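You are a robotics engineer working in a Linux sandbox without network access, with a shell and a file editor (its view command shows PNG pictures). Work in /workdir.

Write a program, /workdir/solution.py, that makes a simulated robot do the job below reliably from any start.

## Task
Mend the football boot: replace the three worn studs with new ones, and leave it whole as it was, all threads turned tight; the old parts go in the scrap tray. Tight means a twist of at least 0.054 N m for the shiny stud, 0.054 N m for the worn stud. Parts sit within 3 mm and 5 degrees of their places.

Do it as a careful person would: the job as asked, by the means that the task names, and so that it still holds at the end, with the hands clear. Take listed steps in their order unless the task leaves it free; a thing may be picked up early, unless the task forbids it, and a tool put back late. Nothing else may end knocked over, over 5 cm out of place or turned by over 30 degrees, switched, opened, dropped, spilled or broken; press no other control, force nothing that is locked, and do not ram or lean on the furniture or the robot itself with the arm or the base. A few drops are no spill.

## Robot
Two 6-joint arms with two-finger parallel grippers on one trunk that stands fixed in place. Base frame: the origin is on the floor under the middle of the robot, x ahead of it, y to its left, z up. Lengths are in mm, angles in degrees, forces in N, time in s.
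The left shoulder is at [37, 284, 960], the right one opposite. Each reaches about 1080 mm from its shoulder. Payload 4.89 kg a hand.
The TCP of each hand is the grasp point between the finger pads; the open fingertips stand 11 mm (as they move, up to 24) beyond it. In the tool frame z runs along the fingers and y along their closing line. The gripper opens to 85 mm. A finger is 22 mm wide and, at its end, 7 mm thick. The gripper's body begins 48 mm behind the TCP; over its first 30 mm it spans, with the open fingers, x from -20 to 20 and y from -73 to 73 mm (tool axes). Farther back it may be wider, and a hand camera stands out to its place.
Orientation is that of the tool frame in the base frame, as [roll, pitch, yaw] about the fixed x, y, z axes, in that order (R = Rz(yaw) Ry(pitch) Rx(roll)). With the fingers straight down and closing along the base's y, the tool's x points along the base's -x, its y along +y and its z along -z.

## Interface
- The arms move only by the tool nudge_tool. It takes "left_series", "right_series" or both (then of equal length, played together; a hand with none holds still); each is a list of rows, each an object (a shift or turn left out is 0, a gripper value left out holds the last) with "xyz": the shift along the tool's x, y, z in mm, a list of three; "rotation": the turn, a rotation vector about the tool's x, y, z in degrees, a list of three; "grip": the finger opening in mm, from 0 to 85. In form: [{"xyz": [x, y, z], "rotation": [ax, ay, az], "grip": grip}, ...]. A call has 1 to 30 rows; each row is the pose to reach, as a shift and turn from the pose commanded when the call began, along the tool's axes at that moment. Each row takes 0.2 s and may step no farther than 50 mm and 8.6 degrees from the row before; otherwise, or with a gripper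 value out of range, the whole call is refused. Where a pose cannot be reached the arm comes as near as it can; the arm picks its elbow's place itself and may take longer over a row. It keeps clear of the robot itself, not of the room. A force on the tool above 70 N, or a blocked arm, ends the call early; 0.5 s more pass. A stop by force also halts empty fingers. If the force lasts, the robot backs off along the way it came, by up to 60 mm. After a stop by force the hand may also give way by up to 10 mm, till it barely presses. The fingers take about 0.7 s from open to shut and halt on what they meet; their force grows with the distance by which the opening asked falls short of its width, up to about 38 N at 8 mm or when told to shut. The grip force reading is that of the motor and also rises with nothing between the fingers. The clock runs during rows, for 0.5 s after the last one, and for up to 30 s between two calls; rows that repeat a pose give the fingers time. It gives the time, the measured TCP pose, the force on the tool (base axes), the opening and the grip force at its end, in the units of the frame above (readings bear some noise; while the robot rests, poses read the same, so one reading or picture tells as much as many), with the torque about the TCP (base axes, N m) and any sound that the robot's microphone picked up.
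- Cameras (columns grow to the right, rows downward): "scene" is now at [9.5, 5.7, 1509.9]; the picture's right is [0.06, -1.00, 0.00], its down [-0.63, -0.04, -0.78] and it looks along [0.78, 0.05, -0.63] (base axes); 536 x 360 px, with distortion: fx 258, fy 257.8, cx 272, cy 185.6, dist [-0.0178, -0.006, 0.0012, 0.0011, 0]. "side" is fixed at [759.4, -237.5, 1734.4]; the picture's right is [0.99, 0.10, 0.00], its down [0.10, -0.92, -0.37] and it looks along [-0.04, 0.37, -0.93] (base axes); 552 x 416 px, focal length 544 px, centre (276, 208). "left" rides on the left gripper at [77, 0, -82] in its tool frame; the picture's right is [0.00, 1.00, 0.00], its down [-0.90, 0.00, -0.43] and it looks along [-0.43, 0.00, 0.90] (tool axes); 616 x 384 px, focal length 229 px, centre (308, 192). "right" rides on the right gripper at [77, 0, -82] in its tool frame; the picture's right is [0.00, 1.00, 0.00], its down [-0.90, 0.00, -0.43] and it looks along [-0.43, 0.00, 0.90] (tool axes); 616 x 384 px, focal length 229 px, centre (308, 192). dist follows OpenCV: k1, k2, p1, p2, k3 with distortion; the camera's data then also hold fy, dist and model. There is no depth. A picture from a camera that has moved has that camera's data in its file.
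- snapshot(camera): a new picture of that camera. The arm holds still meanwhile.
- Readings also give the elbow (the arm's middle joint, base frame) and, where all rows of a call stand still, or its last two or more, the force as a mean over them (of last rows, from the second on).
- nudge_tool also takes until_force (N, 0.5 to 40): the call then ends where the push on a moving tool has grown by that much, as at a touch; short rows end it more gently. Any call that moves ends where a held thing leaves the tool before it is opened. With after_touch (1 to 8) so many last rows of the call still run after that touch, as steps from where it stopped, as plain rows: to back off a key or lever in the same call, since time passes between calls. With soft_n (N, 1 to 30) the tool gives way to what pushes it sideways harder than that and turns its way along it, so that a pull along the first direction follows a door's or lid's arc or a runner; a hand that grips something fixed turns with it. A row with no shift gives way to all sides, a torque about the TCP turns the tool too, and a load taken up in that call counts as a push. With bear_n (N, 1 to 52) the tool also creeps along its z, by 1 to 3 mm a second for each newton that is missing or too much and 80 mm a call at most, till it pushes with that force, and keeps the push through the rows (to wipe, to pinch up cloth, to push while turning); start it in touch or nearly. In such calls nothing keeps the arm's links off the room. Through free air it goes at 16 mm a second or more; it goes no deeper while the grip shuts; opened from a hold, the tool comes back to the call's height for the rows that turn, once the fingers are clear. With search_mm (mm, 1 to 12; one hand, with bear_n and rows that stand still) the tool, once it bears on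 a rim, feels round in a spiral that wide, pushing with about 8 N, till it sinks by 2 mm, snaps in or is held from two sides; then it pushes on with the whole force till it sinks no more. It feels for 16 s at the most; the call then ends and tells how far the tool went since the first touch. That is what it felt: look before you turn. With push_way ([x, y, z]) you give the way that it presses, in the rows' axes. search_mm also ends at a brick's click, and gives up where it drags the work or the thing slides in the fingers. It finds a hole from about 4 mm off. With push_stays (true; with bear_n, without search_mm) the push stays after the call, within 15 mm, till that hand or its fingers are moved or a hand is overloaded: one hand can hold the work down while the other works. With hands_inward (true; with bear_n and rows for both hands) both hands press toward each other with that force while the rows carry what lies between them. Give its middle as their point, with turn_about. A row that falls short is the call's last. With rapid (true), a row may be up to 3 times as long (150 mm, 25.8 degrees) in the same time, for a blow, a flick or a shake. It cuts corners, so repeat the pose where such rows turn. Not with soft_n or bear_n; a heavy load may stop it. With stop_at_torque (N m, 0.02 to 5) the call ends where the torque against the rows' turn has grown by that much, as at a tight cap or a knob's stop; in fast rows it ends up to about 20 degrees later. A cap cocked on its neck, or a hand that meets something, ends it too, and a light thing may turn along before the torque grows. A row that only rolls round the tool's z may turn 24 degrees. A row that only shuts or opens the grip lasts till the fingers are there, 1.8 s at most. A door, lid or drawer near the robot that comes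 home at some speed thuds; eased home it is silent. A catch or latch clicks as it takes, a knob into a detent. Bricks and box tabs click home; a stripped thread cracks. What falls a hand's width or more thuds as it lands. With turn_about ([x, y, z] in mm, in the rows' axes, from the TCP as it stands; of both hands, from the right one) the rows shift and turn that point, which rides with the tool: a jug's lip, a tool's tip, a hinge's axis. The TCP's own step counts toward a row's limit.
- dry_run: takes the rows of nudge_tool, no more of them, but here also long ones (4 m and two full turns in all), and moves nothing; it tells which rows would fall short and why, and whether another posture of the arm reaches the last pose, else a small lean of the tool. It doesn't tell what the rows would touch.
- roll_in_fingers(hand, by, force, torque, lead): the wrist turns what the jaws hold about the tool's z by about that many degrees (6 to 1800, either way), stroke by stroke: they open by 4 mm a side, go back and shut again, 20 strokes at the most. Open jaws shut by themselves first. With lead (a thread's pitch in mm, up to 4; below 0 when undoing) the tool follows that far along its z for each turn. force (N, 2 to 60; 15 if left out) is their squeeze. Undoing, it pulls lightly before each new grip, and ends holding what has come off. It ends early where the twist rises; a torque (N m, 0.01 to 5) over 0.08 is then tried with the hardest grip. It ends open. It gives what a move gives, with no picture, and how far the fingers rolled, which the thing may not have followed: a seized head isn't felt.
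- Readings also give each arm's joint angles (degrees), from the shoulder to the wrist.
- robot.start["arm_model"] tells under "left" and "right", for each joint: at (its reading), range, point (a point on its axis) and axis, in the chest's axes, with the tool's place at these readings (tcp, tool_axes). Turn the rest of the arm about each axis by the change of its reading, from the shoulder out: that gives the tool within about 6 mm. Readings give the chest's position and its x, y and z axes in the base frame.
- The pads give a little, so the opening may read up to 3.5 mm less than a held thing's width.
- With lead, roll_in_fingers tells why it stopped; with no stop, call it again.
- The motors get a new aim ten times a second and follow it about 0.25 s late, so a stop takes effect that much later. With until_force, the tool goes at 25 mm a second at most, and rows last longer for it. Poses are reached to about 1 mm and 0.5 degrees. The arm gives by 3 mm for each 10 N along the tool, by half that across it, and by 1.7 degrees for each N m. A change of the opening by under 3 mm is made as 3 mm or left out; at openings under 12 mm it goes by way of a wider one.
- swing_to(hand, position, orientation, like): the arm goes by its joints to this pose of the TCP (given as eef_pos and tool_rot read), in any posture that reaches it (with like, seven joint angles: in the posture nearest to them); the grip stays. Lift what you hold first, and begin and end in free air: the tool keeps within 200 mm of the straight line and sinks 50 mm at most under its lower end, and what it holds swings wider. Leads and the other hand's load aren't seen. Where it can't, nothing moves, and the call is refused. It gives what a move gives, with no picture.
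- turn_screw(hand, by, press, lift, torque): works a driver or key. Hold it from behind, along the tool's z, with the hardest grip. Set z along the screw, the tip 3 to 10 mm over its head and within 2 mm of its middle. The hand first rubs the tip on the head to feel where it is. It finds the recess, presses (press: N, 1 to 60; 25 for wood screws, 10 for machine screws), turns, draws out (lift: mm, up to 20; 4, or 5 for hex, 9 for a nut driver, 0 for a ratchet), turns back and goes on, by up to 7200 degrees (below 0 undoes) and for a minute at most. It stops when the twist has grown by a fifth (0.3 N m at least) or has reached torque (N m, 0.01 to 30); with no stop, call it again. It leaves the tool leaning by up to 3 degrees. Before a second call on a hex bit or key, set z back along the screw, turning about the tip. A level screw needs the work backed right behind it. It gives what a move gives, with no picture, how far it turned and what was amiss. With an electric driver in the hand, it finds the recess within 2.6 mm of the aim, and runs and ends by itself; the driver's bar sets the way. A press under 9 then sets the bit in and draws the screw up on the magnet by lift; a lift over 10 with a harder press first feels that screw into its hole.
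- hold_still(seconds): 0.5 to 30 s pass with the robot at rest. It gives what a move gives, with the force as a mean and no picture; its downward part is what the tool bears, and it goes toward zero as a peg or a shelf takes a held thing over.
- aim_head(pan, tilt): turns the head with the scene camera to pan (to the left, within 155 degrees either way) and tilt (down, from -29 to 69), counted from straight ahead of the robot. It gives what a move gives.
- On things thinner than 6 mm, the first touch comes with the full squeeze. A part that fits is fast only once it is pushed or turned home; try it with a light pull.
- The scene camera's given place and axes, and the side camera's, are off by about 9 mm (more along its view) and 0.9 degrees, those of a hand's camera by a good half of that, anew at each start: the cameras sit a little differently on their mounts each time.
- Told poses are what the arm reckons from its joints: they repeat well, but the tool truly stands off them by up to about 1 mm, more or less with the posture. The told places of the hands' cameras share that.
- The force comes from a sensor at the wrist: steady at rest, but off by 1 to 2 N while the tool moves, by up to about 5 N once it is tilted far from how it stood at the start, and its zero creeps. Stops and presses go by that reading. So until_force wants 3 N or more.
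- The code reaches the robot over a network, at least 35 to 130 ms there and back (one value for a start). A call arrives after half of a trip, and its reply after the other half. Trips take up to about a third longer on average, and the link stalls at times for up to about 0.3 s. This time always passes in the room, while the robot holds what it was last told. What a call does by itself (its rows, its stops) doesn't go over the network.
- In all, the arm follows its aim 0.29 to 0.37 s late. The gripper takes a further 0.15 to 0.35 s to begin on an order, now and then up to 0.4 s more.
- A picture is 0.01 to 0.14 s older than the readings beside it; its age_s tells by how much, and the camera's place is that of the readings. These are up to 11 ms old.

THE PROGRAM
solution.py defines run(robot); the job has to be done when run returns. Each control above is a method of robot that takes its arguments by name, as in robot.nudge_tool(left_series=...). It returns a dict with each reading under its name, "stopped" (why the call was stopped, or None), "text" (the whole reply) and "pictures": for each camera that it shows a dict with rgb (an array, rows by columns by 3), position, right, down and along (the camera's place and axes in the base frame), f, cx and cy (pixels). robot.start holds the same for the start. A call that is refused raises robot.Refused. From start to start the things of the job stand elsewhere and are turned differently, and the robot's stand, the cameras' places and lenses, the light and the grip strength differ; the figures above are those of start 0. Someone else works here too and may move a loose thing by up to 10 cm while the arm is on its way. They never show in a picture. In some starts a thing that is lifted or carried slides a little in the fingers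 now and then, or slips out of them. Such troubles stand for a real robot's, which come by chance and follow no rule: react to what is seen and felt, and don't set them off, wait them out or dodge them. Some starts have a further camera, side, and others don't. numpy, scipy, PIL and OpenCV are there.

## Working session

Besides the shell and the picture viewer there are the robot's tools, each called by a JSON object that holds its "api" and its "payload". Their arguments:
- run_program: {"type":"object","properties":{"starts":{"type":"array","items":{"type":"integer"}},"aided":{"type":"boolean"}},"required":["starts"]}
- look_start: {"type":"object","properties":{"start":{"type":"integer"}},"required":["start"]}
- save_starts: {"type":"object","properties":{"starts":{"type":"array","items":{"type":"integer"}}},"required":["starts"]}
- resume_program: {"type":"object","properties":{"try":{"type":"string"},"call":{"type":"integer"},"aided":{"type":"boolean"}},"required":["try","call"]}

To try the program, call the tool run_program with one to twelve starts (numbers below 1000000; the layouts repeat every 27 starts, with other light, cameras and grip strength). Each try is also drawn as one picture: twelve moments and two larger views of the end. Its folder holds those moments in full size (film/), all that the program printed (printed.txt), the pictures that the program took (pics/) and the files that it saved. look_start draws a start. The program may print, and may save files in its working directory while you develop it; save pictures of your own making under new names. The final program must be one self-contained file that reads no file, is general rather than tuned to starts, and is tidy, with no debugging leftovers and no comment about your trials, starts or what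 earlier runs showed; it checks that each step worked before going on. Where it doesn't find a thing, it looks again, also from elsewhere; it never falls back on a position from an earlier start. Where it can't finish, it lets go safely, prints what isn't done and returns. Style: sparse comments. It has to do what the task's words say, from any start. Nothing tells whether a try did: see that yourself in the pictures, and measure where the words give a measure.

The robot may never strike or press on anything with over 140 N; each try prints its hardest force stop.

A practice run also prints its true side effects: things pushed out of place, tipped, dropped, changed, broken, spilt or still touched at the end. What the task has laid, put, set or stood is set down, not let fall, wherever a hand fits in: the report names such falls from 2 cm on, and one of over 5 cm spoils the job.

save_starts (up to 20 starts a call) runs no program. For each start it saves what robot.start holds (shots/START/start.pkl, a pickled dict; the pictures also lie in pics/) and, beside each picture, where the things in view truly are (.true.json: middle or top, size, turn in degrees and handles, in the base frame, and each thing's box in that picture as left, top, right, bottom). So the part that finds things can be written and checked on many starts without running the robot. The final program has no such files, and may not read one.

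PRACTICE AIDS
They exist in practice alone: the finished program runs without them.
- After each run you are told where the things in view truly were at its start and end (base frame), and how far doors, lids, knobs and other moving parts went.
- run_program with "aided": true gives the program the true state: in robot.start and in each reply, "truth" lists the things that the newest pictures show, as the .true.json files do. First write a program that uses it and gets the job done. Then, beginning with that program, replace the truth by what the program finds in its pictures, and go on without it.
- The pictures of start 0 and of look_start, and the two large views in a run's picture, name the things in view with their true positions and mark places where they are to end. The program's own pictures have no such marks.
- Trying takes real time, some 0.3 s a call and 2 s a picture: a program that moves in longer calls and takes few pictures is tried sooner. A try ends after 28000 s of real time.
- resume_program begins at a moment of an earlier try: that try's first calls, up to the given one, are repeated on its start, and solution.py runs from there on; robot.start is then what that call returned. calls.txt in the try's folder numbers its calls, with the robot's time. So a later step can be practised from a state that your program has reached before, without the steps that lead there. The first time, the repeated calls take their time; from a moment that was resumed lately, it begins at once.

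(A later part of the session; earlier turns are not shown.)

{"api": "run_program", "payload": {"starts": [515,516,518,520,522,524,525,527,528,531,532,534]}}

```text
start 515: the program ran to its end; ended at 1661 s after 812 calls; force stops 0; side effects: none; picture: runs/031_start515/film.png
truly, at the start (base frame, mm): shiny stud middle [773.0, -105.0, 768.0], turned -90.0 degrees; shiny stud middle [716.0, 35.0, 909.0], turned 0.0 degrees; shiny stud middle [831.0, -14.0, 909.0], turned 0.0 degrees; shiny stud middle [887.0, -56.0, 751.0], turned 66.0 degrees; shiny stud middle [863.0, -105.0, 768.0], turned -90.0 degrees; shiny stud middle [891.0, 41.0, 909.0], turned 0.0 degrees; worn stud middle [716.0, -6.0, 906.0], turned 0.0 degrees; worn stud middle [831.0, 44.0, 906.0], turned 0.0 degrees; worn stud middle [891.0, -13.0, 906.0], turned 0.0 degrees; scrap tray top [818.0, 155.0, 745.0], turned 0.0 degrees; brown cream jar middle [674.0, -236.0, 769.0], turned 0.0 degrees; shine brush middle [712.0, -313.0, 768.0], turned 0.0 degrees
truly, at the end (base frame, mm): shiny stud middle [891.0, -13.0, 909.0], turned -156.0 degrees; shiny stud middle [716.0, 35.0, 909.0], turned 0.0 degrees; shiny stud middle [831.0, -14.0, 909.0], turned 0.0 degrees; shiny stud middle [716.0, -6.0, 909.0], turned 161.0 degrees; shiny stud middle [831.0, 44.0, 909.0], turned -155.0 degrees; shiny stud middle [891.0, 41.0, 909.0], turned 0.0 degrees; worn stud middle [818.0, 155.0, 754.0], turned 90.0 degrees; worn stud middle [851.0, 154.0, 754.0], turned 90.0 degrees; worn stud middle [787.0, 150.0, 753.0], turned 27.0 degrees; scrap tray top [818.0, 155.0, 745.0], turned 0.0 degrees
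truly, parts that move: brown carton right top flap turns from 90 (shut) to 0 (open) degrees: -0 at the start, -0 to -0 on the way, -0 at the end; brown carton right wall turns from 90 (shut) to 0 (open) degrees: 2 at the start, 2 to 2 on the way, 2 at the end; brown carton right bottom flap turns from 90 (shut) to 0 (open) degrees: -0 at the start, -0 to -0 on the way, -0 at the end
The boot is mended.

start 516: the program ran to its end; ended at 1731 s after 756 calls; force stops 0; side effects: none; picture: runs/031_start516/film.png
truly, at the start (base frame, mm): shiny stud middle [896.0, -190.0, 749.0], turned -38.0 degrees; shiny stud middle [716.0, -15.0, 909.0], turned 0.0 degrees; shiny stud middle [831.0, -64.0, 909.0], turned 0.0 degrees; shiny stud middle [773.0, -194.0, 749.0], turned -38.0 degrees; shiny stud middle [875.0, -119.0, 749.0], turned 168.0 degrees; shiny stud middle [891.0, -9.0, 909.0], turned 0.0 degrees; worn stud middle [716.0, -56.0, 906.0], turned 0.0 degrees; worn stud middle [831.0, -6.0, 906.0], turned 0.0 degrees; worn stud middle [891.0, -63.0, 906.0], turned 0.0 degrees; scrap tray top [818.0, 105.0, 745.0], turned 0.0 degrees; brown cream jar middle [674.0, -286.0, 769.0], turned 0.0 degrees; black cream jar middle [752.0, -286.0, 769.0], turned 0.0 degrees; shine brush middle [712.0, -363.0, 768.0], turned 0.0 degrees; football boot middle [818.0, -35.0, 822.0], turned 0.0 degrees; dauber brush middle [818.0, -283.0, 787.0], turned -90.0 degrees; navy cream jar middle [673.0, 213.0, 761.0], turned -90.0 degrees
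truly, at the end (base frame, mm): shiny stud middle [831.0, -7.0, 909.0], turned -160.0 degrees; shiny stud middle [716.0, -15.0, 909.0], turned 0.0 degrees; shiny stud middle [831.0, -65.0, 909.0], turned 0.0 degrees; shiny stud middle [891.0, -64.0, 909.0], turned -152.0 degrees; shiny stud middle [716.0, -56.0, 909.0], turned -9.0 degrees; shiny stud middle [891.0, -10.0, 909.0], turned 0.0 degrees; worn stud middle [822.0, 103.0, 753.0], turned 72.0 degrees; worn stud middle [845.0, 103.0, 753.0], turned 41.0 degrees; worn stud middle [789.0, 103.0, 753.0], turned -75.0 degrees; scrap tray top [818.0, 105.0, 745.0], turned 0.0 degrees; brown cream jar middle [674.0, -286.0, 769.0], turned 0.0 degrees
truly, parts that move: brown carton right bottom flap turns from 90 (shut) to 0 (open) degrees: -0 at the start, -0 to -0 on the way, -0 at the end; brown carton back bottom flap turns from 90 (shut) to 0 (open) degrees: 0 at the start, 0 to 0 on the way, 0 at the end; brown carton right wall turns from 90 (shut) to 0 (open) degrees: 2 at the start, 2 to 2 on the way, 2 at the end; brown carton back top flap turns from 90 (shut) to 0 (open) degrees: 0 at the start, 0 to 0 on the way, 0 at the end; brown carton right top flap turns from 90 (shut) to 0 (open) degrees: -0 at the start, -0 to -0 on the way, -0 at the end; brown carton back wall turns from 90 (shut) to 0 (open) degrees: 178 at the start, 178 to 178 on the way, 178 at the end
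The boot is mended.

start 518: the program ran to its end; ended at 1728 s after 760 calls; force stops 0; side effects: none; picture: runs/031_start518/film.png
truly, at the start (base frame, mm): shiny stud middle [781.0, -245.0, 749.0], turned -176.0 degrees; shiny stud middle [716.0, -65.0, 909.0], turned 0.0 degrees; shiny stud middle [831.0, -114.0, 909.0], turned 0.0 degrees; shiny stud middle [794.0, -164.0, 749.0], turned -116.0 degrees; shiny stud middle [852.0, -246.0, 749.0], turned -122.0 degrees; shiny stud middle [891.0, -59.0, 909.0], turned 0.0 degrees; worn stud middle [716.0, -106.0, 906.0], turned 0.0 degrees; worn stud middle [831.0, -56.0, 906.0], turned 0.0 degrees; worn stud middle [891.0, -113.0, 906.0], turned 0.0 degrees; scrap tray top [818.0, 55.0, 745.0], turned 0.0 degrees; navy cream jar middle [673.0, 163.0, 761.0], turned -90.0 degrees; brown carton right bottom flap middle [683.0, 305.0, 745.0], turned to -0.0 degrees (shut 90.0, open 0.0)
truly, at the end (base frame, mm): shiny stud middle [891.0, -113.0, 909.0], turned -168.0 degrees; shiny stud middle [716.0, -65.0, 909.0], turned 0.0 degrees; shiny stud middle [831.0, -114.0, 909.0], turned 0.0 degrees; shiny stud middle [716.0, -106.0, 909.0], turned 1.0 degrees; shiny stud middle [831.0, -56.0, 909.0], turned -164.0 degrees; shiny stud middle [891.0, -59.0, 909.0], turned 0.0 degrees; worn stud middle [818.0, 55.0, 754.0], turned 90.0 degrees; worn stud middle [854.0, 53.0, 753.0], turned 71.0 degrees; worn stud middle [788.0, 57.0, 753.0], turned -74.0 degrees; scrap tray top [818.0, 55.0, 745.0], turned 0.0 degrees; brown cream jar middle [674.0, -336.0, 769.0], turned 0.0 degrees
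truly, parts that move: brown carton right bottom flap turns from 90 (shut) to 0 (open) degrees: -0 at the start, -0 to -0 on the way, -0 at the end; brown carton right wall turns from 90 (shut) to 0 (open) degrees: 2 at the start, 2 to 2 on the way, 2 at the end; brown carton right top flap turns from 90 (shut) to 0 (open) degrees: -0 at the start, -0 to -0 on the way, -0 at the end; brown carton back bottom flap turns from 90 (shut) to 0 (open) degrees: 0 at the start, 0 to 0 on the way, 0 at the end; brown carton back top flap turns from 90 (shut) to 0 (open) degrees: 0 at the start, 0 to 0 on the way, 0 at the end
The boot is mended.

start 520: the program ran to its end; ended at 1652 s after 759 calls; force stops 0; side effects: none; picture: runs/031_start520/film.png
truly, at the start (base frame, mm): shiny stud middle [740.0, -232.0, 749.0], turned -32.0 degrees; shiny stud middle [716.0, -65.0, 909.0], turned 0.0 degrees; shiny stud middle [831.0, -114.0, 909.0], turned 0.0 degrees; shiny stud middle [879.0, -232.0, 749.0], turned -91.0 degrees; shiny stud middle [790.0, -240.0, 749.0], turned -64.0 degrees; shiny stud middle [891.0, -59.0, 909.0], turned 0.0 degrees; worn stud middle [716.0, -106.0, 906.0], turned 0.0 degrees; worn stud middle [831.0, -56.0, 906.0], turned 0.0 degrees; worn stud middle [891.0, -113.0, 906.0], turned 0.0 degrees; scrap tray top [838.0, 64.0, 745.0], turned -2.0 degrees; brown cream jar middle [674.0, -336.0, 769.0], turned 0.0 degrees; shine brush middle [712.0, -413.0, 768.0], turned 0.0 degrees; black cream jar middle [752.0, -336.0, 769.0], turned 0.0 degrees; thumb nut middle [658.0, -512.0, 747.0], turned -90.0 degrees; dauber brush middle [818.0, -333.0, 787.0], turned -90.0 degrees; spacer middle [658.0, -568.0, 757.0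], turned -90.0 degrees
truly, at the end (base frame, mm): shiny stud middle [891.0, -113.0, 909.0], turned 170.0 degrees; shiny stud middle [716.0, -65.0, 909.0], turned 0.0 degrees; shiny stud middle [831.0, -114.0, 909.0], turned 0.0 degrees; shiny stud middle [716.0, -106.0, 909.0], turned -1.0 degrees; shiny stud middle [831.0, -56.0, 909.0], turned -165.0 degrees; shiny stud middle [891.0, -59.0, 909.0], turned 0.0 degrees; worn stud middle [835.0, 60.0, 753.0], turned 123.0 degrees; worn stud middle [866.0, 61.0, 753.0], turned 105.0 degrees; worn stud middle [809.0, 67.0, 753.0], turned -74.0 degrees; scrap tray top [838.0, 64.0, 745.0], turned -2.0 degrees; brown cream jar middle [674.0, -336.0, 769.0], turned 0.0 degrees
truly, parts that move: brown carton right wall turns from 90 (shut) to 0 (open) degrees: 2 at the start, 2 to 2 on the way, 2 at the end; brown carton right top flap turns from 90 (shut) to 0 (open) degrees: -0 at the start, -0 to -0 on the way, -0 at the end; brown carton right bottom flap turns from 90 (shut) to 0 (open) degrees: -0 at the start, -0 to -0 on the way, -0 at the end; brown carton back bottom flap turns from 90 (shut) to 0 (open) degrees: 0 at the start, 0 to 0 on the way, 0 at the end
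The boot is mended.

start 522: the program ran to its end; ended at 1941 s after 890 calls; force stops 0; side effects: none; picture: runs/031_start522/film.png
truly, at the start (base frame, mm): shiny stud middle [775.0, -143.0, 749.0], turned 71.0 degrees; shiny stud middle [716.0, 35.0, 909.0], turned 0.0 degrees; shiny stud middle [831.0, -14.0, 909.0], turned 0.0 degrees; shiny stud middle [731.0, -117.0, 749.0], turned -38.0 degrees; shiny stud middle [828.0, -65.0, 749.0], turned 57.0 degrees; shiny stud middle [891.0, 41.0, 909.0], turned 0.0 degrees; worn stud middle [716.0, -6.0, 906.0], turned 0.0 degrees; worn stud middle [831.0, 44.0, 906.0], turned 0.0 degrees; worn stud middle [891.0, -13.0, 906.0], turned 0.0 degrees; scrap tray top [844.0, 156.0, 745.0], turned 1.0 degrees; brown cream jar middle [674.0, -236.0, 769.0], turned 0.0 degrees; navy cream jar middle [673.0, 263.0, 761.0], turned -90.0 degrees; shine brush middle [712.0, -313.0, 768.0], turned 0.0 degrees; black cream jar middle [752.0, -236.0, 769.0], turned 0.0 degrees; football boot middle [818.0, 15.0, 822.0], turned 0.0 degrees
truly, at the end (base frame, mm): shiny stud middle [831.0, 43.0, 909.0], turned -152.0 degrees; shiny stud middle [716.0, 36.0, 909.0], turned 0.0 degrees; shiny stud middle [830.0, -15.0, 909.0], turned 0.0 degrees; shiny stud middle [890.0, -14.0, 909.0], turned -151.0 degrees; shiny stud middle [715.0, -5.0, 909.0], turned -141.0 degrees; shiny stud middle [891.0, 40.0, 909.0], turned 0.0 degrees; worn stud middle [844.0, 155.0, 754.0], turned 75.0 degrees; worn stud middle [876.0, 155.0, 754.0], turned 90.0 degrees; worn stud middle [814.0, 156.0, 753.0], turned 9.0 degrees; scrap tray top [844.0, 156.0, 745.0], turned 1.0 degrees; spacer middle [658.0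, -468.0, 757.0], turned -90.0 degrees; thumb nut middle [658.0, -412.0, 747.0], turned -90.0 degrees
truly, parts that move: brown carton right top flap turns from 90 (shut) to 0 (open) degrees: -0 at the start, -0 to -0 on the way, -0 at the end; brown carton right wall turns from 90 (shut) to 0 (open) degrees: 2 at the start, 2 to 2 on the way, 2 at the end; brown carton right bottom flap turns from 90 (shut) to 0 (open) degrees: -0 at the start, -0 to -0 on the way, -0 at the end; brown carton back bottom flap turns from 90 (shut) to 0 (open) degrees: 0 at the start, 0 to 0 on the way, 0 at the end
The boot is mended.

start 524: the program ran to its end; ended at 1672 s after 731 calls; force stops 0; side effects: none; picture: runs/031_start524/film.png
truly, at the start (base frame, mm): shiny stud middle [853.0, -42.0, 750.0], turned -61.0 degrees; shiny stud middle [716.0, 135.0, 909.0], turned 0.0 degrees; shiny stud middle [831.0, 86.0, 909.0], turned 0.0 degrees; shiny stud middle [827.0, 35.0, 749.0], turned 43.0 degrees; shiny stud middle [901.0, -2.0, 749.0], turned -92.0 degrees; shiny stud middle [891.0, 141.0, 909.0], turned 0.0 degrees; worn stud middle [716.0, 94.0, 906.0], turned 0.0 degrees; worn stud middle [831.0, 144.0, 906.0], turned 0.0 degrees; worn stud middle [891.0, 87.0, 906.0], turned 0.0 degrees; scrap tray top [818.0, 255.0, 745.0], turned 0.0 degrees; navy cream jar middle [673.0, 363.0, 761.0], turned -90.0 degrees; brown cream jar middle [674.0, -136.0, 769.0], turned 0.0 degrees; shine brush middle [712.0, -213.0, 768.0], turned 0.0 degrees
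truly, at the end (base frame, mm): shiny stud middle [831.0, 144.0, 909.0], turned 171.0 degrees; shiny stud middle [716.0, 135.0, 909.0], turned 0.0 degrees; shiny stud middle [831.0, 86.0, 909.0], turned 0.0 degrees; shiny stud middle [716.0, 94.0, 909.0], turned -85.0 degrees; shiny stud middle [891.0, 87.0, 909.0], turned 165.0 degrees; shiny stud middle [891.0, 141.0, 909.0], turned 0.0 degrees; worn stud middle [816.0, 255.0, 754.0], turned 90.0 degrees; worn stud middle [849.0, 255.0, 754.0], turned 90.0 degrees; worn stud middle [785.0, 254.0, 754.0], turned 30.0 degrees; scrap tray top [818.0, 255.0, 745.0], turned 0.0 degrees; spacer middle [658.0, -368.0, 757.0], turned -90.0 degrees; navy cream jar middle [673.0, 363.0, 761.0], turned -90.0 degrees; sole brush middle [663.0, -465.0, 760.0], turned -88.0 degrees
truly, parts that move: brown carton right top flap turns from 90 (shut) to 0 (open) degrees: -0 at the start, -0 to -0 on the way, -0 at the end; brown carton back top flap turns from 90 (shut) to 0 (open) degrees: 0 at the start, 0 to 0 on the way, 0 at the end; brown carton right bottom flap turns from 90 (shut) to 0 (open) degrees: -0 at the start, -0 to -0 on the way, -0 at the end; brown carton right wall turns from 90 (shut) to 0 (open) degrees: 2 at the start, 2 to 2 on the way, 2 at the end
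The boot is mended.

start 525: the program ran to its end; ended at 1682 s after 756 calls; force stops 0; side effects: none; picture: runs/031_start525/film.png
truly, at the start (base frame, mm): shiny stud middle [834.0, -206.0, 748.0], turned -170.0 degrees; shiny stud middle [716.0, -15.0, 909.0], turned 0.0 degrees; shiny stud middle [831.0, -64.0, 909.0], turned 0.0 degrees; shiny stud middle [784.0, -176.0, 749.0], turned -162.0 degrees; shiny stud middle [869.0, -187.0, 749.0], turned 159.0 degrees; shiny stud middle [891.0, -9.0, 909.0], turned 0.0 degrees; worn stud middle [716.0, -56.0, 906.0], turned 0.0 degrees; worn stud middle [831.0, -6.0, 906.0], turned 0.0 degrees; worn stud middle [891.0, -63.0, 906.0], turned 0.0 degrees; scrap tray top [805.0, 115.0, 745.0], turned -1.0 degrees; navy cream jar middle [673.0, 213.0, 761.0], turned -90.0 degrees; suede brush middle [783.0, 213.0, 760.0], turned -2.0 degrees; brown carton right bottom flap middle [683.0, 355.0, 745.0], turned to -0.0 degrees (shut 90.0, open 0.0); brown carton back bottom flap middle [679.0, 390.0, 752.0], turned to 0.0 degrees (shut 90.0, open 0.0); brown cream jar middle [674.0, -286.0, 769.0], turned 0.0 degrees; shine brush middle [712.0, -363.0, 768.0], turned 0.0 degrees
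truly, at the end (base frame, mm): shiny stud middle [891.0, -63.0, 909.0], turned -12.0 degrees; shiny stud middle [716.0, -14.0, 909.0], turned 0.0 degrees; shiny stud middle [831.0, -64.0, 909.0], turned 0.0 degrees; shiny stud middle [716.0, -55.0, 909.0], turned -4.0 degrees; shiny stud middle [831.0, -6.0, 909.0], turned 162.0 degrees; shiny stud middle [891.0, -9.0, 909.0], turned 0.0 degrees; worn stud middle [801.0, 112.0, 753.0], turned 109.0 degrees; worn stud middle [834.0, 112.0, 753.0], turned 38.0 degrees; worn stud middle [777.0, 118.0, 753.0], turned -75.0 degrees; scrap tray top [805.0, 115.0, 745.0], turned -1.0 degrees; brown cream jar middle [674.0, -286.0, 769.0], turned 0.0 degrees
truly, parts that move: brown carton right bottom flap turns from 90 (shut) to 0 (open) degrees: -0 at the start, -0 to -0 on the way, -0 at the end; brown carton back bottom flap turns from 90 (shut) to 0 (open) degrees: 0 at the start, 0 to 0 on the way, 0 at the end; brown carton right wall turns from 90 (shut) to 0 (open) degrees: 2 at the start, 2 to 2 on the way, 2 at the end; brown carton right top flap turns from 90 (shut) to 0 (open) degrees: -0 at the start, -0 to -0 on the way, -0 at the end; brown carton back top flap turns from 90 (shut) to 0 (open) degrees: 0 at the start, 0 to 0 on the way, 0 at the end
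The boot is mended.

start 527: the program ran to its end; ended at 1671 s after 759 calls; force stops 0; side effects: none; picture: runs/031_start527/film.png
truly, at the start (base frame, mm): shiny stud middle [761.0, -89.0, 749.0], turned 115.0 degrees; shiny stud middle [716.0, 85.0, 909.0], turned 0.0 degrees; shiny stud middle [831.0, 36.0, 909.0], turned 0.0 degrees; shiny stud middle [789.0, -18.0, 749.0], turned 176.0 degrees; shiny stud middle [839.0, -21.0, 751.0], turned 5.0 degrees; shiny stud middle [891.0, 91.0, 909.0], turned 0.0 degrees; worn stud middle [716.0, 44.0, 906.0], turned 0.0 degrees; worn stud middle [831.0, 94.0, 906.0], turned 0.0 degrees; worn stud middle [891.0, 37.0, 906.0], turned 0.0 degrees; scrap tray top [838.0, 213.0, 745.0], turned 1.0 degrees; navy cream jar middle [673.0, 313.0, 761.0], turned -90.0 degrees; brown carton right bottom flap middle [683.0, 455.0, 745.0], turned to -0.0 degrees (shut 90.0, open 0.0); brown cream jar middle [674.0, -186.0, 769.0], turned 0.0 degrees; brown carton back bottom flap middle [679.0, 490.0, 752.0], turned to 0.0 degrees (shut 90.0, open 0.0); suede brush middle [783.0, 313.0, 760.0], turned -2.0 degrees; shine brush middle [712.0, -263.0, 768.0], turned 0.0 degrees
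truly, at the end (base frame, mm): shiny stud middle [891.0, 37.0, 909.0], turned -157.0 degrees; shiny stud middle [716.0, 85.0, 909.0], turned 0.0 degrees; shiny stud middle [831.0, 36.0, 909.0], turned 0.0 degrees; shiny stud middle [831.0, 94.0, 909.0], turned 165.0 degrees; shiny stud middle [716.0, 44.0, 909.0], turned -66.0 degrees; shiny stud middle [891.0, 91.0, 909.0], turned 0.0 degrees; worn stud middle [835.0, 214.0, 754.0], turned 90.0 degrees; worn stud middle [869.0, 212.0, 754.0], turned 90.0 degrees; worn stud middle [806.0, 209.0, 753.0], turned 43.0 degrees; scrap tray top [838.0, 213.0, 745.0], turned 1.0 degrees; spacer middle [658.0, -418.0, 757.0], turned -90.0 degrees; thumb nut middle [658.0, -362.0, 747.0], turned -90.0 degrees; navy cream jar middle [673.0, 313.0, 761.0], turned -90.0 degrees
truly, parts that move: brown carton right bottom flap turns from 90 (shut) to 0 (open) degrees: -0 at the start, -0 to -0 on the way, -0 at the end; brown carton back bottom flap turns from 90 (shut) to 0 (open) degrees: 0 at the start, 0 to 0 on the way, 0 at the end; brown carton right top flap turns from 90 (shut) to 0 (open) degrees: -0 at the start, -0 to -0 on the way, -0 at the end; brown carton right wall turns from 90 (shut) to 0 (open) degrees: 2 at the start, 2 to 2 on the way, 2 at the end
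The boot is mended.

start 528: the program ran to its end; ended at 1768 s after 841 calls; force stops 0; side effects: none; picture: runs/031_start528/film.png
truly, at the start (base frame, mm): shiny stud middle [820.0, -145.0, 749.0], turned -4.0 degrees; shiny stud middle [716.0, 35.0, 909.0], turned 0.0 degrees; shiny stud middle [831.0, -14.0, 909.0], turned 0.0 degrees; shiny stud middle [781.0, -134.0, 749.0], turned 3.0 degrees; shiny stud middle [895.0, -143.0, 749.0], turned 69.0 degrees; shiny stud middle [891.0, 41.0, 909.0], turned 0.0 degrees; worn stud middle [716.0, -6.0, 906.0], turned 0.0 degrees; worn stud middle [831.0, 44.0, 906.0], turned 0.0 degrees; worn stud middle [891.0, -13.0, 906.0], turned 0.0 degrees; scrap tray top [818.0, 155.0, 745.0], turned 0.0 degrees; brown cream jar middle [674.0, -236.0, 769.0], turned 0.0 degrees; shine brush middle [712.0, -313.0, 768.0], turned 0.0 degrees; black cream jar middle [752.0, -236.0, 769.0], turned 0.0 degrees
truly, at the end (base frame, mm): shiny stud middle [891.0, -14.0, 909.0], turned -150.0 degrees; shiny stud middle [716.0, 35.0, 909.0], turned 0.0 degrees; shiny stud middle [831.0, -15.0, 909.0], turned 0.0 degrees; shiny stud middle [831.0, 43.0, 909.0], turned 179.0 degrees; shiny stud middle [716.0, -6.0, 909.0], turned -21.0 degrees; shiny stud middle [891.0, 40.0, 909.0], turned 0.0 degrees; worn stud middle [819.0, 154.0, 754.0], turned 90.0 degrees; worn stud middle [850.0, 154.0, 754.0], turned 90.0 degrees; worn stud middle [788.0, 152.0, 753.0], turned 27.0 degrees; scrap tray top [818.0, 155.0, 745.0], turned 0.0 degrees
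truly, parts that move: brown carton right top flap turns from 90 (shut) to 0 (open) degrees: -0 at the start, -0 to -0 on the way, -0 at the end; brown carton right wall turns from 90 (shut) to 0 (open) degrees: 2 at the start, 2 to 2 on the way, 2 at the end; brown carton right bottom flap turns from 90 (shut) to 0 (open) degrees: -0 at the start, -0 to -0 on the way, -0 at the end; brown carton back bottom flap turns from 90 (shut) to 0 (open) degrees: 0 at the start, 0 to 0 on the way, 0 at the end
The boot is mended.

start 531: the program ran to its end; ended at 1793 s after 801 calls; force stops 0; side effects: none; picture: runs/031_start531/film.png
truly, at the start (base frame, mm): shiny stud middle [785.0, -43.0, 749.0], turned 7.0 degrees; shiny stud middle [716.0, 135.0, 909.0], turned 0.0 degrees; shiny stud middle [831.0, 86.0, 909.0], turned 0.0 degrees; shiny stud middle [903.0, -2.0, 749.0], turned 6.0 degrees; shiny stud middle [751.0, 33.0, 749.0], turned 87.0 degrees; shiny stud middle [891.0, 141.0, 909.0], turned 0.0 degrees; worn stud middle [716.0, 94.0, 906.0], turned 0.0 degrees; worn stud middle [831.0, 144.0, 906.0], turned 0.0 degrees; worn stud middle [891.0, 87.0, 906.0], turned 0.0 degrees; scrap tray top [818.0, 255.0, 745.0], turned 0.0 degrees; navy cream jar middle [673.0, 363.0, 761.0], turned -90.0 degrees
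truly, at the end (base frame, mm): shiny stud middle [890.0, 86.0, 909.0], turned 162.0 degrees; shiny stud middle [716.0, 136.0, 909.0], turned -1.0 degrees; shiny stud middle [830.0, 85.0, 909.0], turned -1.0 degrees; shiny stud middle [715.0, 95.0, 909.0], turned -111.0 degrees; shiny stud middle [831.0, 143.0, 909.0], turned 169.0 degrees; shiny stud middle [891.0, 140.0, 909.0], turned -1.0 degrees; worn stud middle [817.0, 254.0, 754.0], turned 90.0 degrees; worn stud middle [848.0, 256.0, 754.0], turned 90.0 degrees; worn stud middle [789.0, 252.0, 753.0], turned -24.0 degrees; scrap tray top [818.0, 255.0, 745.0], turned 0.0 degrees; spacer middle [658.0, -368.0, 757.0], turned -90.0 degrees; navy cream jar middle [673.0, 363.0, 761.0], turned -90.0 degrees
truly, parts that move: brown carton right top flap turns from 90 (shut) to 0 (open) degrees: -0 at the start, -0 to -0 on the way, -0 at the end; brown carton right wall turns from 90 (shut) to 0 (open) degrees: 2 at the start, 2 to 2 on the way, 2 at the end; brown carton right bottom flap turns from 90 (shut) to 0 (open) degrees: -0 at the start, -0 to -0 on the way, -0 at the end; brown carton back bottom flap turns from 90 (shut) to 0 (open) degrees: 0 at the start, 0 to 0 on the way, 0 at the end
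The boot is mended.

start 532: the program ran to its end; ended at 1671 s after 744 calls; force stops 0; side effects: none; picture: runs/031_start532/film.png
truly, at the start (base frame, mm): shiny stud middle [748.0, 31.0, 749.0], turned 127.0 degrees; shiny stud middle [716.0, 135.0, 909.0], turned 0.0 degrees; shiny stud middle [831.0, 86.0, 909.0], turned 0.0 degrees; shiny stud middle [806.0, 31.0, 749.0], turned -171.0 degrees; shiny stud middle [852.0, 34.0, 749.0], turned -131.0 degrees; shiny stud middle [891.0, 141.0, 909.0], turned 0.0 degrees; worn stud middle [716.0, 94.0, 906.0], turned 0.0 degrees; worn stud middle [831.0, 144.0, 906.0], turned 0.0 degrees; worn stud middle [891.0, 87.0, 906.0], turned 0.0 degrees; scrap tray top [839.0, 255.0, 745.0], turned 0.0 degrees; brown cream jar middle [674.0, -136.0, 769.0], turned 0.0 degrees; shine brush middle [712.0, -213.0, 768.0], turned 0.0 degrees; black cream jar middle [752.0, -136.0, 769.0], turned 0.0 degrees; navy cream jar middle [673.0, 363.0, 761.0], turned -90.0 degrees; thumb nut middle [658.0, -312.0, 747.0], turned -90.0 degrees; dauber brush middle [818.0, -133.0, 787.0], turned -90.0 degrees
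truly, at the end (base frame, mm): shiny stud middle [891.0, 86.0, 909.0], turned 105.0 degrees; shiny stud middle [716.0, 135.0, 909.0], turned 0.0 degrees; shiny stud middle [831.0, 86.0, 909.0], turned 0.0 degrees; shiny stud middle [831.0, 144.0, 909.0], turned 170.0 degrees; shiny stud middle [716.0, 94.0, 909.0], turned -26.0 degrees; shiny stud middle [891.0, 140.0, 909.0], turned 0.0 degrees; worn stud middle [839.0, 255.0, 754.0], turned 90.0 degrees; worn stud middle [869.0, 254.0, 754.0], turned 90.0 degrees; worn stud middle [810.0, 252.0, 753.0], turned 42.0 degrees; scrap tray top [839.0, 255.0, 745.0], turned 0.0 degrees; spacer middle [658.0, -368.0, 757.0], turned -90.0 degrees; navy cream jar middle [673.0, 363.0, 761.0], turned -90.0 degrees; sole brush middle [663.0, -465.0, 760.0], turned -88.0 degrees
truly, parts that move: brown carton right bottom flap turns from 90 (shut) to 0 (open) degrees: -0 at the start, -0 to -0 on the way, -0 at the end; brown carton back bottom flap turns from 90 (shut) to 0 (open) degrees: 0 at the start, 0 to 0 on the way, 0 at the end; brown carton right top flap turns from 90 (shut) to 0 (open) degrees: -0 at the start, -0 to -0 on the way, -0 at the end; brown carton right wall turns from 90 (shut) to 0 (open) degrees: 2 at the start, 2 to 2 on the way, 2 at the end
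The boot is mended.

start 534: the program ran to its end; ended at 1773 s after 772 calls; force stops 0; side effects: none; picture: runs/031_start534/film.png
truly, at the start (base frame, mm): shiny stud middle [806.0, -43.0, 749.0], turned 57.0 degrees; shiny stud middle [716.0, 135.0, 909.0], turned 0.0 degrees; shiny stud middle [831.0, 86.0, 909.0], turned 0.0 degrees; shiny stud middle [902.0, -28.0, 749.0], turned -149.0 degrees; shiny stud middle [769.0, 31.0, 751.0], turned 80.0 degrees; shiny stud middle [891.0, 141.0, 909.0], turned 0.0 degrees; worn stud middle [716.0, 94.0, 906.0], turned 0.0 degrees; worn stud middle [831.0, 144.0, 906.0], turned 0.0 degrees; worn stud middle [891.0, 87.0, 906.0], turned 0.0 degrees; scrap tray top [858.0, 258.0, 745.0], turned -1.0 degrees; navy cream jar middle [673.0, 363.0, 761.0], turned -90.0 degrees
truly, at the end (base frame, mm): shiny stud middle [831.0, 144.0, 909.0], turned 174.0 degrees; shiny stud middle [716.0, 135.0, 909.0], turned 0.0 degrees; shiny stud middle [831.0, 86.0, 909.0], turned 0.0 degrees; shiny stud middle [891.0, 87.0, 909.0], turned 165.0 degrees; shiny stud middle [716.0, 94.0, 909.0], turned -76.0 degrees; shiny stud middle [891.0, 141.0, 909.0], turned 0.0 degrees; worn stud middle [855.0, 257.0, 754.0], turned 90.0 degrees; worn stud middle [889.0, 258.0, 754.0], turned 90.0 degrees; worn stud middle [829.0, 256.0, 753.0], turned -24.0 degrees; scrap tray top [858.0, 258.0, 745.0], turned -1.0 degrees; spacer middle [658.0, -368.0, 757.0], turned -90.0 degrees; navy cream jar middle [673.0, 363.0, 761.0], turned -90.0 degrees; sole brush middle [663.0, -465.0, 760.0], turned -88.0 degrees
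truly, parts that move: brown carton right top flap turns from 90 (shut) to 0 (open) degrees: -0 at the start, -0 to -0 on the way, -0 at the end; brown carton right wall turns from 90 (shut) to 0 (open) degrees: 2 at the start, 2 to 2 on the way, 2 at the end; brown carton right bottom flap turns from 90 (shut) to 0 (open) degrees: -0 at the start, -0 to -0 on the way, -0 at the end; brown carton back bottom flap turns from 90 (shut) to 0 (open) degrees: 0 at the start, 0 to 0 on the way, 0 at the end
Trouble: the fingers find no room beside a stud
The boot is mended.
```

```bash
cd /workdir; ls runs/031_start515; head -c 1500 runs/031_start515/calls.txt; echo; for d in runs/031_*; do echo $d $(grep -ciE "crack|thud|left the tool|leaves|slid" $d/calls.txt) "$(cat $d/printed.txt | tr '\n' '|')"; done; cmp solution.py dev/final_v19.py && echo same
```

```text
calls.txt
film
film.png
pics
printed.txt
solution.py
1 0.1 s snapshot
2 1.9 s nudge_tool
3 2.8 s nudge_tool
4 5.8 s nudge_tool
5 5.8 s snapshot
6 7.9 s nudge_tool
7 8.0 s snapshot
8 10.0 s nudge_tool
9 10.1 s snapshot
10 12.9 s nudge_tool
11 13.0 s snapshot
12 15.0 s nudge_tool
13 15.1 s snapshot
14 18.3 s nudge_tool
15 18.4 s snapshot
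16 20.7 s nudge_tool
17 20.8 s snapshot
18 24.4 s nudge_tool
19 24.5 s snapshot
20 26.3 s nudge_tool
21 26.4 s snapshot
22 28.4 s nudge_tool
23 28.5 s snapshot
24 30.6 s nudge_tool
25 30.6 s snapshot
26 32.7 s nudge_tool
27 32.7 s snapshot
28 35.8 s nudge_tool
29 35.8 s snapshot
30 37.7 s nudge_tool
31 37.7 s snapshot
32 47.4 s nudge_tool
33 50.0 s nudge_tool
34 50.1 s snapshot
35 52.1 s nudge_tool
36 52.2 s snapshot
37 55.2 s nudge_tool
38 55.3 s snapshot
39 56.6 s nudge_tool
40 62.8 s nudge_tool
41 63.7 s nudge_tool
42 64.5 s nudge_tool
43 65.3 s nudge_tool
44 69.2 s nudge_tool
45 70.0 s nudge_tool
46 71.4 s nudge_tool
47 72.7 s nudge_tool
48 73.5 s nudge_tool
49 74.9 s nudge_tool
50 76.2 s nudge_tool
51 77.0 s nudge_tool
52 78.6 s nudge_tool
53 80.8 s nudge_tool
54 82.5 s nudge_tool
55 84.9 s nudge_tool
56 86.6 s nudge_tool
57 89.0 s nudge_tool
58 90.2 s nudge_tool
59 92.8 s nudge_tool
60 94.2 s nudge_tool
61 96.6 s nudge_tool
62 97.9 s nudge_tool
63 100.3 s nudge_tool
64 102.5 s nudge_tool
65 104.9 s nudge_tool
66 106.2 s nudge_tool
67 108.6 s nudge_tool
68 110.0 s nudge_tool
69 112.5 s nudge_tool
70 114.1 s nudge_tool
71 116.5 s nudge_tool
72 118.0 s nudge_tool
73 120.5 s nudge_tool
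74 121.7
runs/031_start515 0 The boot is mended.|
runs/031_start516 0 The boot is mended.|
runs/031_start518 0 The boot is mended.|
runs/031_start520 0 The boot is mended.|
runs/031_start522 0 The boot is mended.|
runs/031_start524 0 The boot is mended.|
runs/031_start525 0 The boot is mended.|
runs/031_start527 0 The boot is mended.|
runs/031_start528 0 The boot is mended.|
runs/031_start531 0 The boot is mended.|
runs/031_start532 0 The boot is mended.|
runs/031_start534 0 Trouble: the fingers find no room beside a stud|The boot is mended.|
same
```

View /workdir/runs/031_start534/film.png

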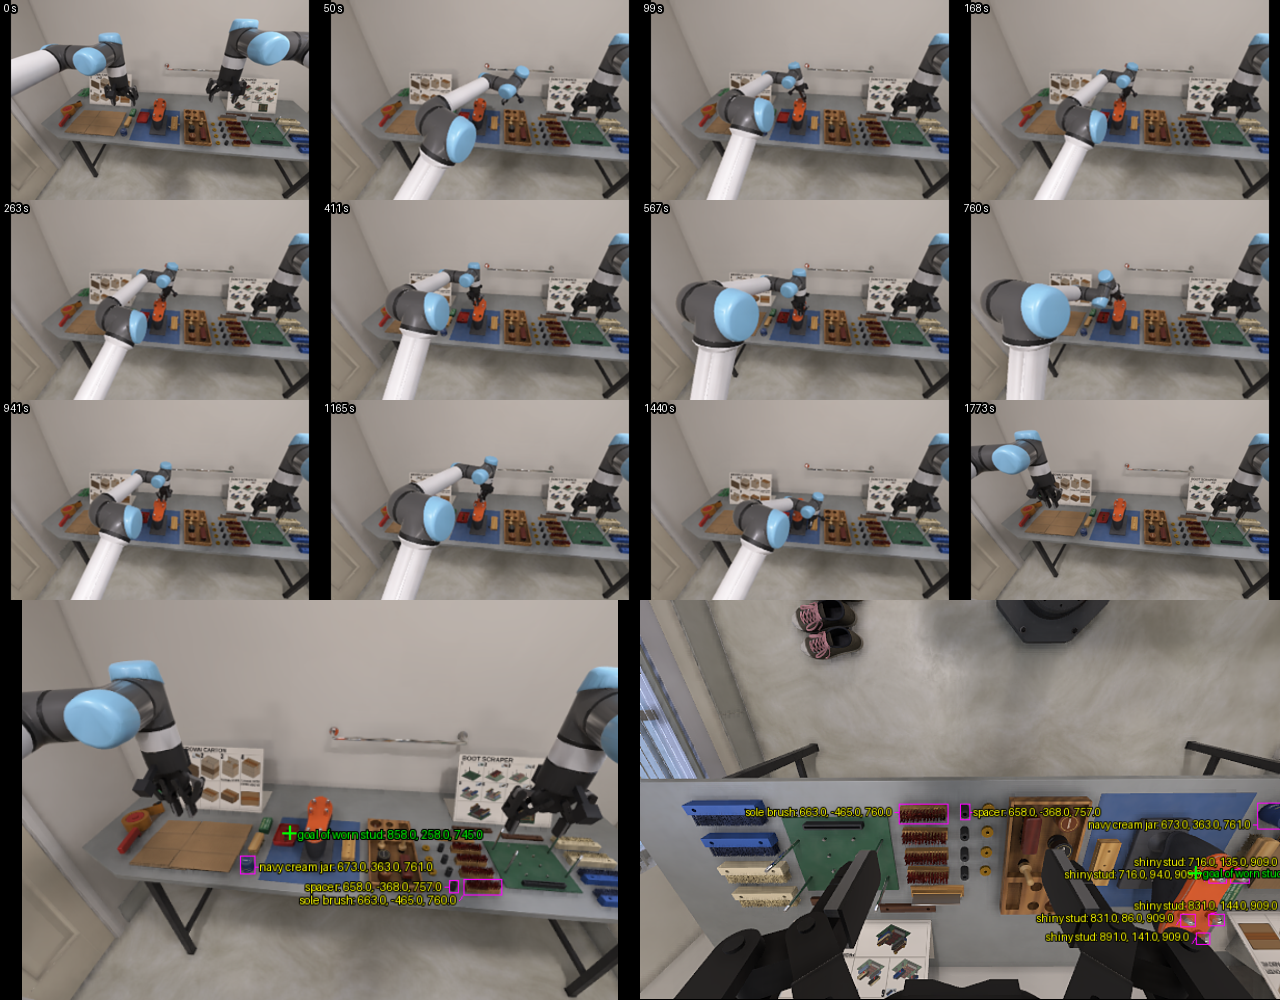

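```bash
cd /workdir; ls runs/031_start515/pics | tail -30 | tr '\n' ' '; cat > dev/m19.py <<'E'
import glob,os
from PIL import Image,ImageDraw
ds=sorted(glob.glob('runs/031_*'))
W,H=308,192
M=Image.new('RGB',(W*6,H*4))
for i,d in enumerate(ds):
    ps=sorted(p for p in glob.glob(d+'/pics/*.png'))
    for j,k in enumerate((-8,-3)):
        im=Image.open(ps[k]).convert('RGB')
        im=im.crop((154,40,462,232))
        ImageDraw.Draw(im).text((3,3),d[-3:],fill='yellow')
        M.paste(im,((i%3*2+j)*W,i//3*H))
M.save('dev/m19.png')
E
python dev/m19.py; grep -n "#" solution.py | cut -c1-170; grep -n "^import\|^from" solution.py
```

```text
847_right.json 847_right.png 849_right.json 849_right.png 851_right.json 851_right.png 853_right.json 853_right.png 855_right.json 855_right.png 857_right.json 857_right.png 859_right.json 859_right.png 861_right.json 861_right.png 863_right.json 863_right.png 866_left.json 866_left.png 868_left.json 868_left.png 870_left.json 870_left.png 872_left.json 872_left.png 874_left.json 874_left.png 876_left.json 876_left.png 16:FLATS, HEXAGON, THREAD, PITCH = 16.0, 9.7, 4.8, 0.8     # a stud: across flats, lengths, thread pitch
17:HOME = 360 * THREAD / PITCH                             # degrees from the thread's start to its end
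28:# ---------------------------------------------------------------- geometry
83:# ---------------------------------------------------------------- the hand
121:# ---------------------------------------------------------------- arms
239:# ---------------------------------------------------------------- cameras
323:# ---------------------------------------------------------------- fitting shapes to pictures
536:# ---------------------------------------------------------------- calibration
607:# ---------------------------------------------------------------- the bench
663:    BOSS, TRAY_FLOOR, LAST = 4.0, 4.0, 160.8      # heights: a socket's rim, the tray's floor, the rims over the mat
664:    UNDERSIDE = (10, 65, 105, 145, 160), (38, 64, 81, 100, 120)     # from the plate's middle toward the toe; height
672:        self.awkward, self.phantoms = [], []      # places where a grasp was tried; where a stud was seen wrongly
673:        self.bar = 0.57                           # the score from which a fit may be a stud
674:        self.hollow = False                       # whether a hand may go under the boot, as a last resort
713:    # -- room
792:    # -- the boot
884:    # -- the things around it
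978:# ---------------------------------------------------------------- planning
980:NARROW, HOVER = 28.0, 30.0      # the fingers' usual opening, and the height from which they come down
1260:# ---------------------------------------------------------------- turning a stud in its socket
1262:TURNING_GRIP, TIGHT = 10.0, 0.14        # the opening asked while turning; the twist to reach, in N m
1402:# ---------------------------------------------------------------- the job
1417:    # -- getting about
1480:    # -- looking
1637:    # -- picking up and setting down
1749:    # -- the steps
2:import collections
3:import contextlib
4:import copy
5:import functools
6:import heapq
7:import itertools
9:import cv2
10:import numpy as np
11:from scipy.optimize import least_squares
12:from scipy.spatial.transform import Rotation
```

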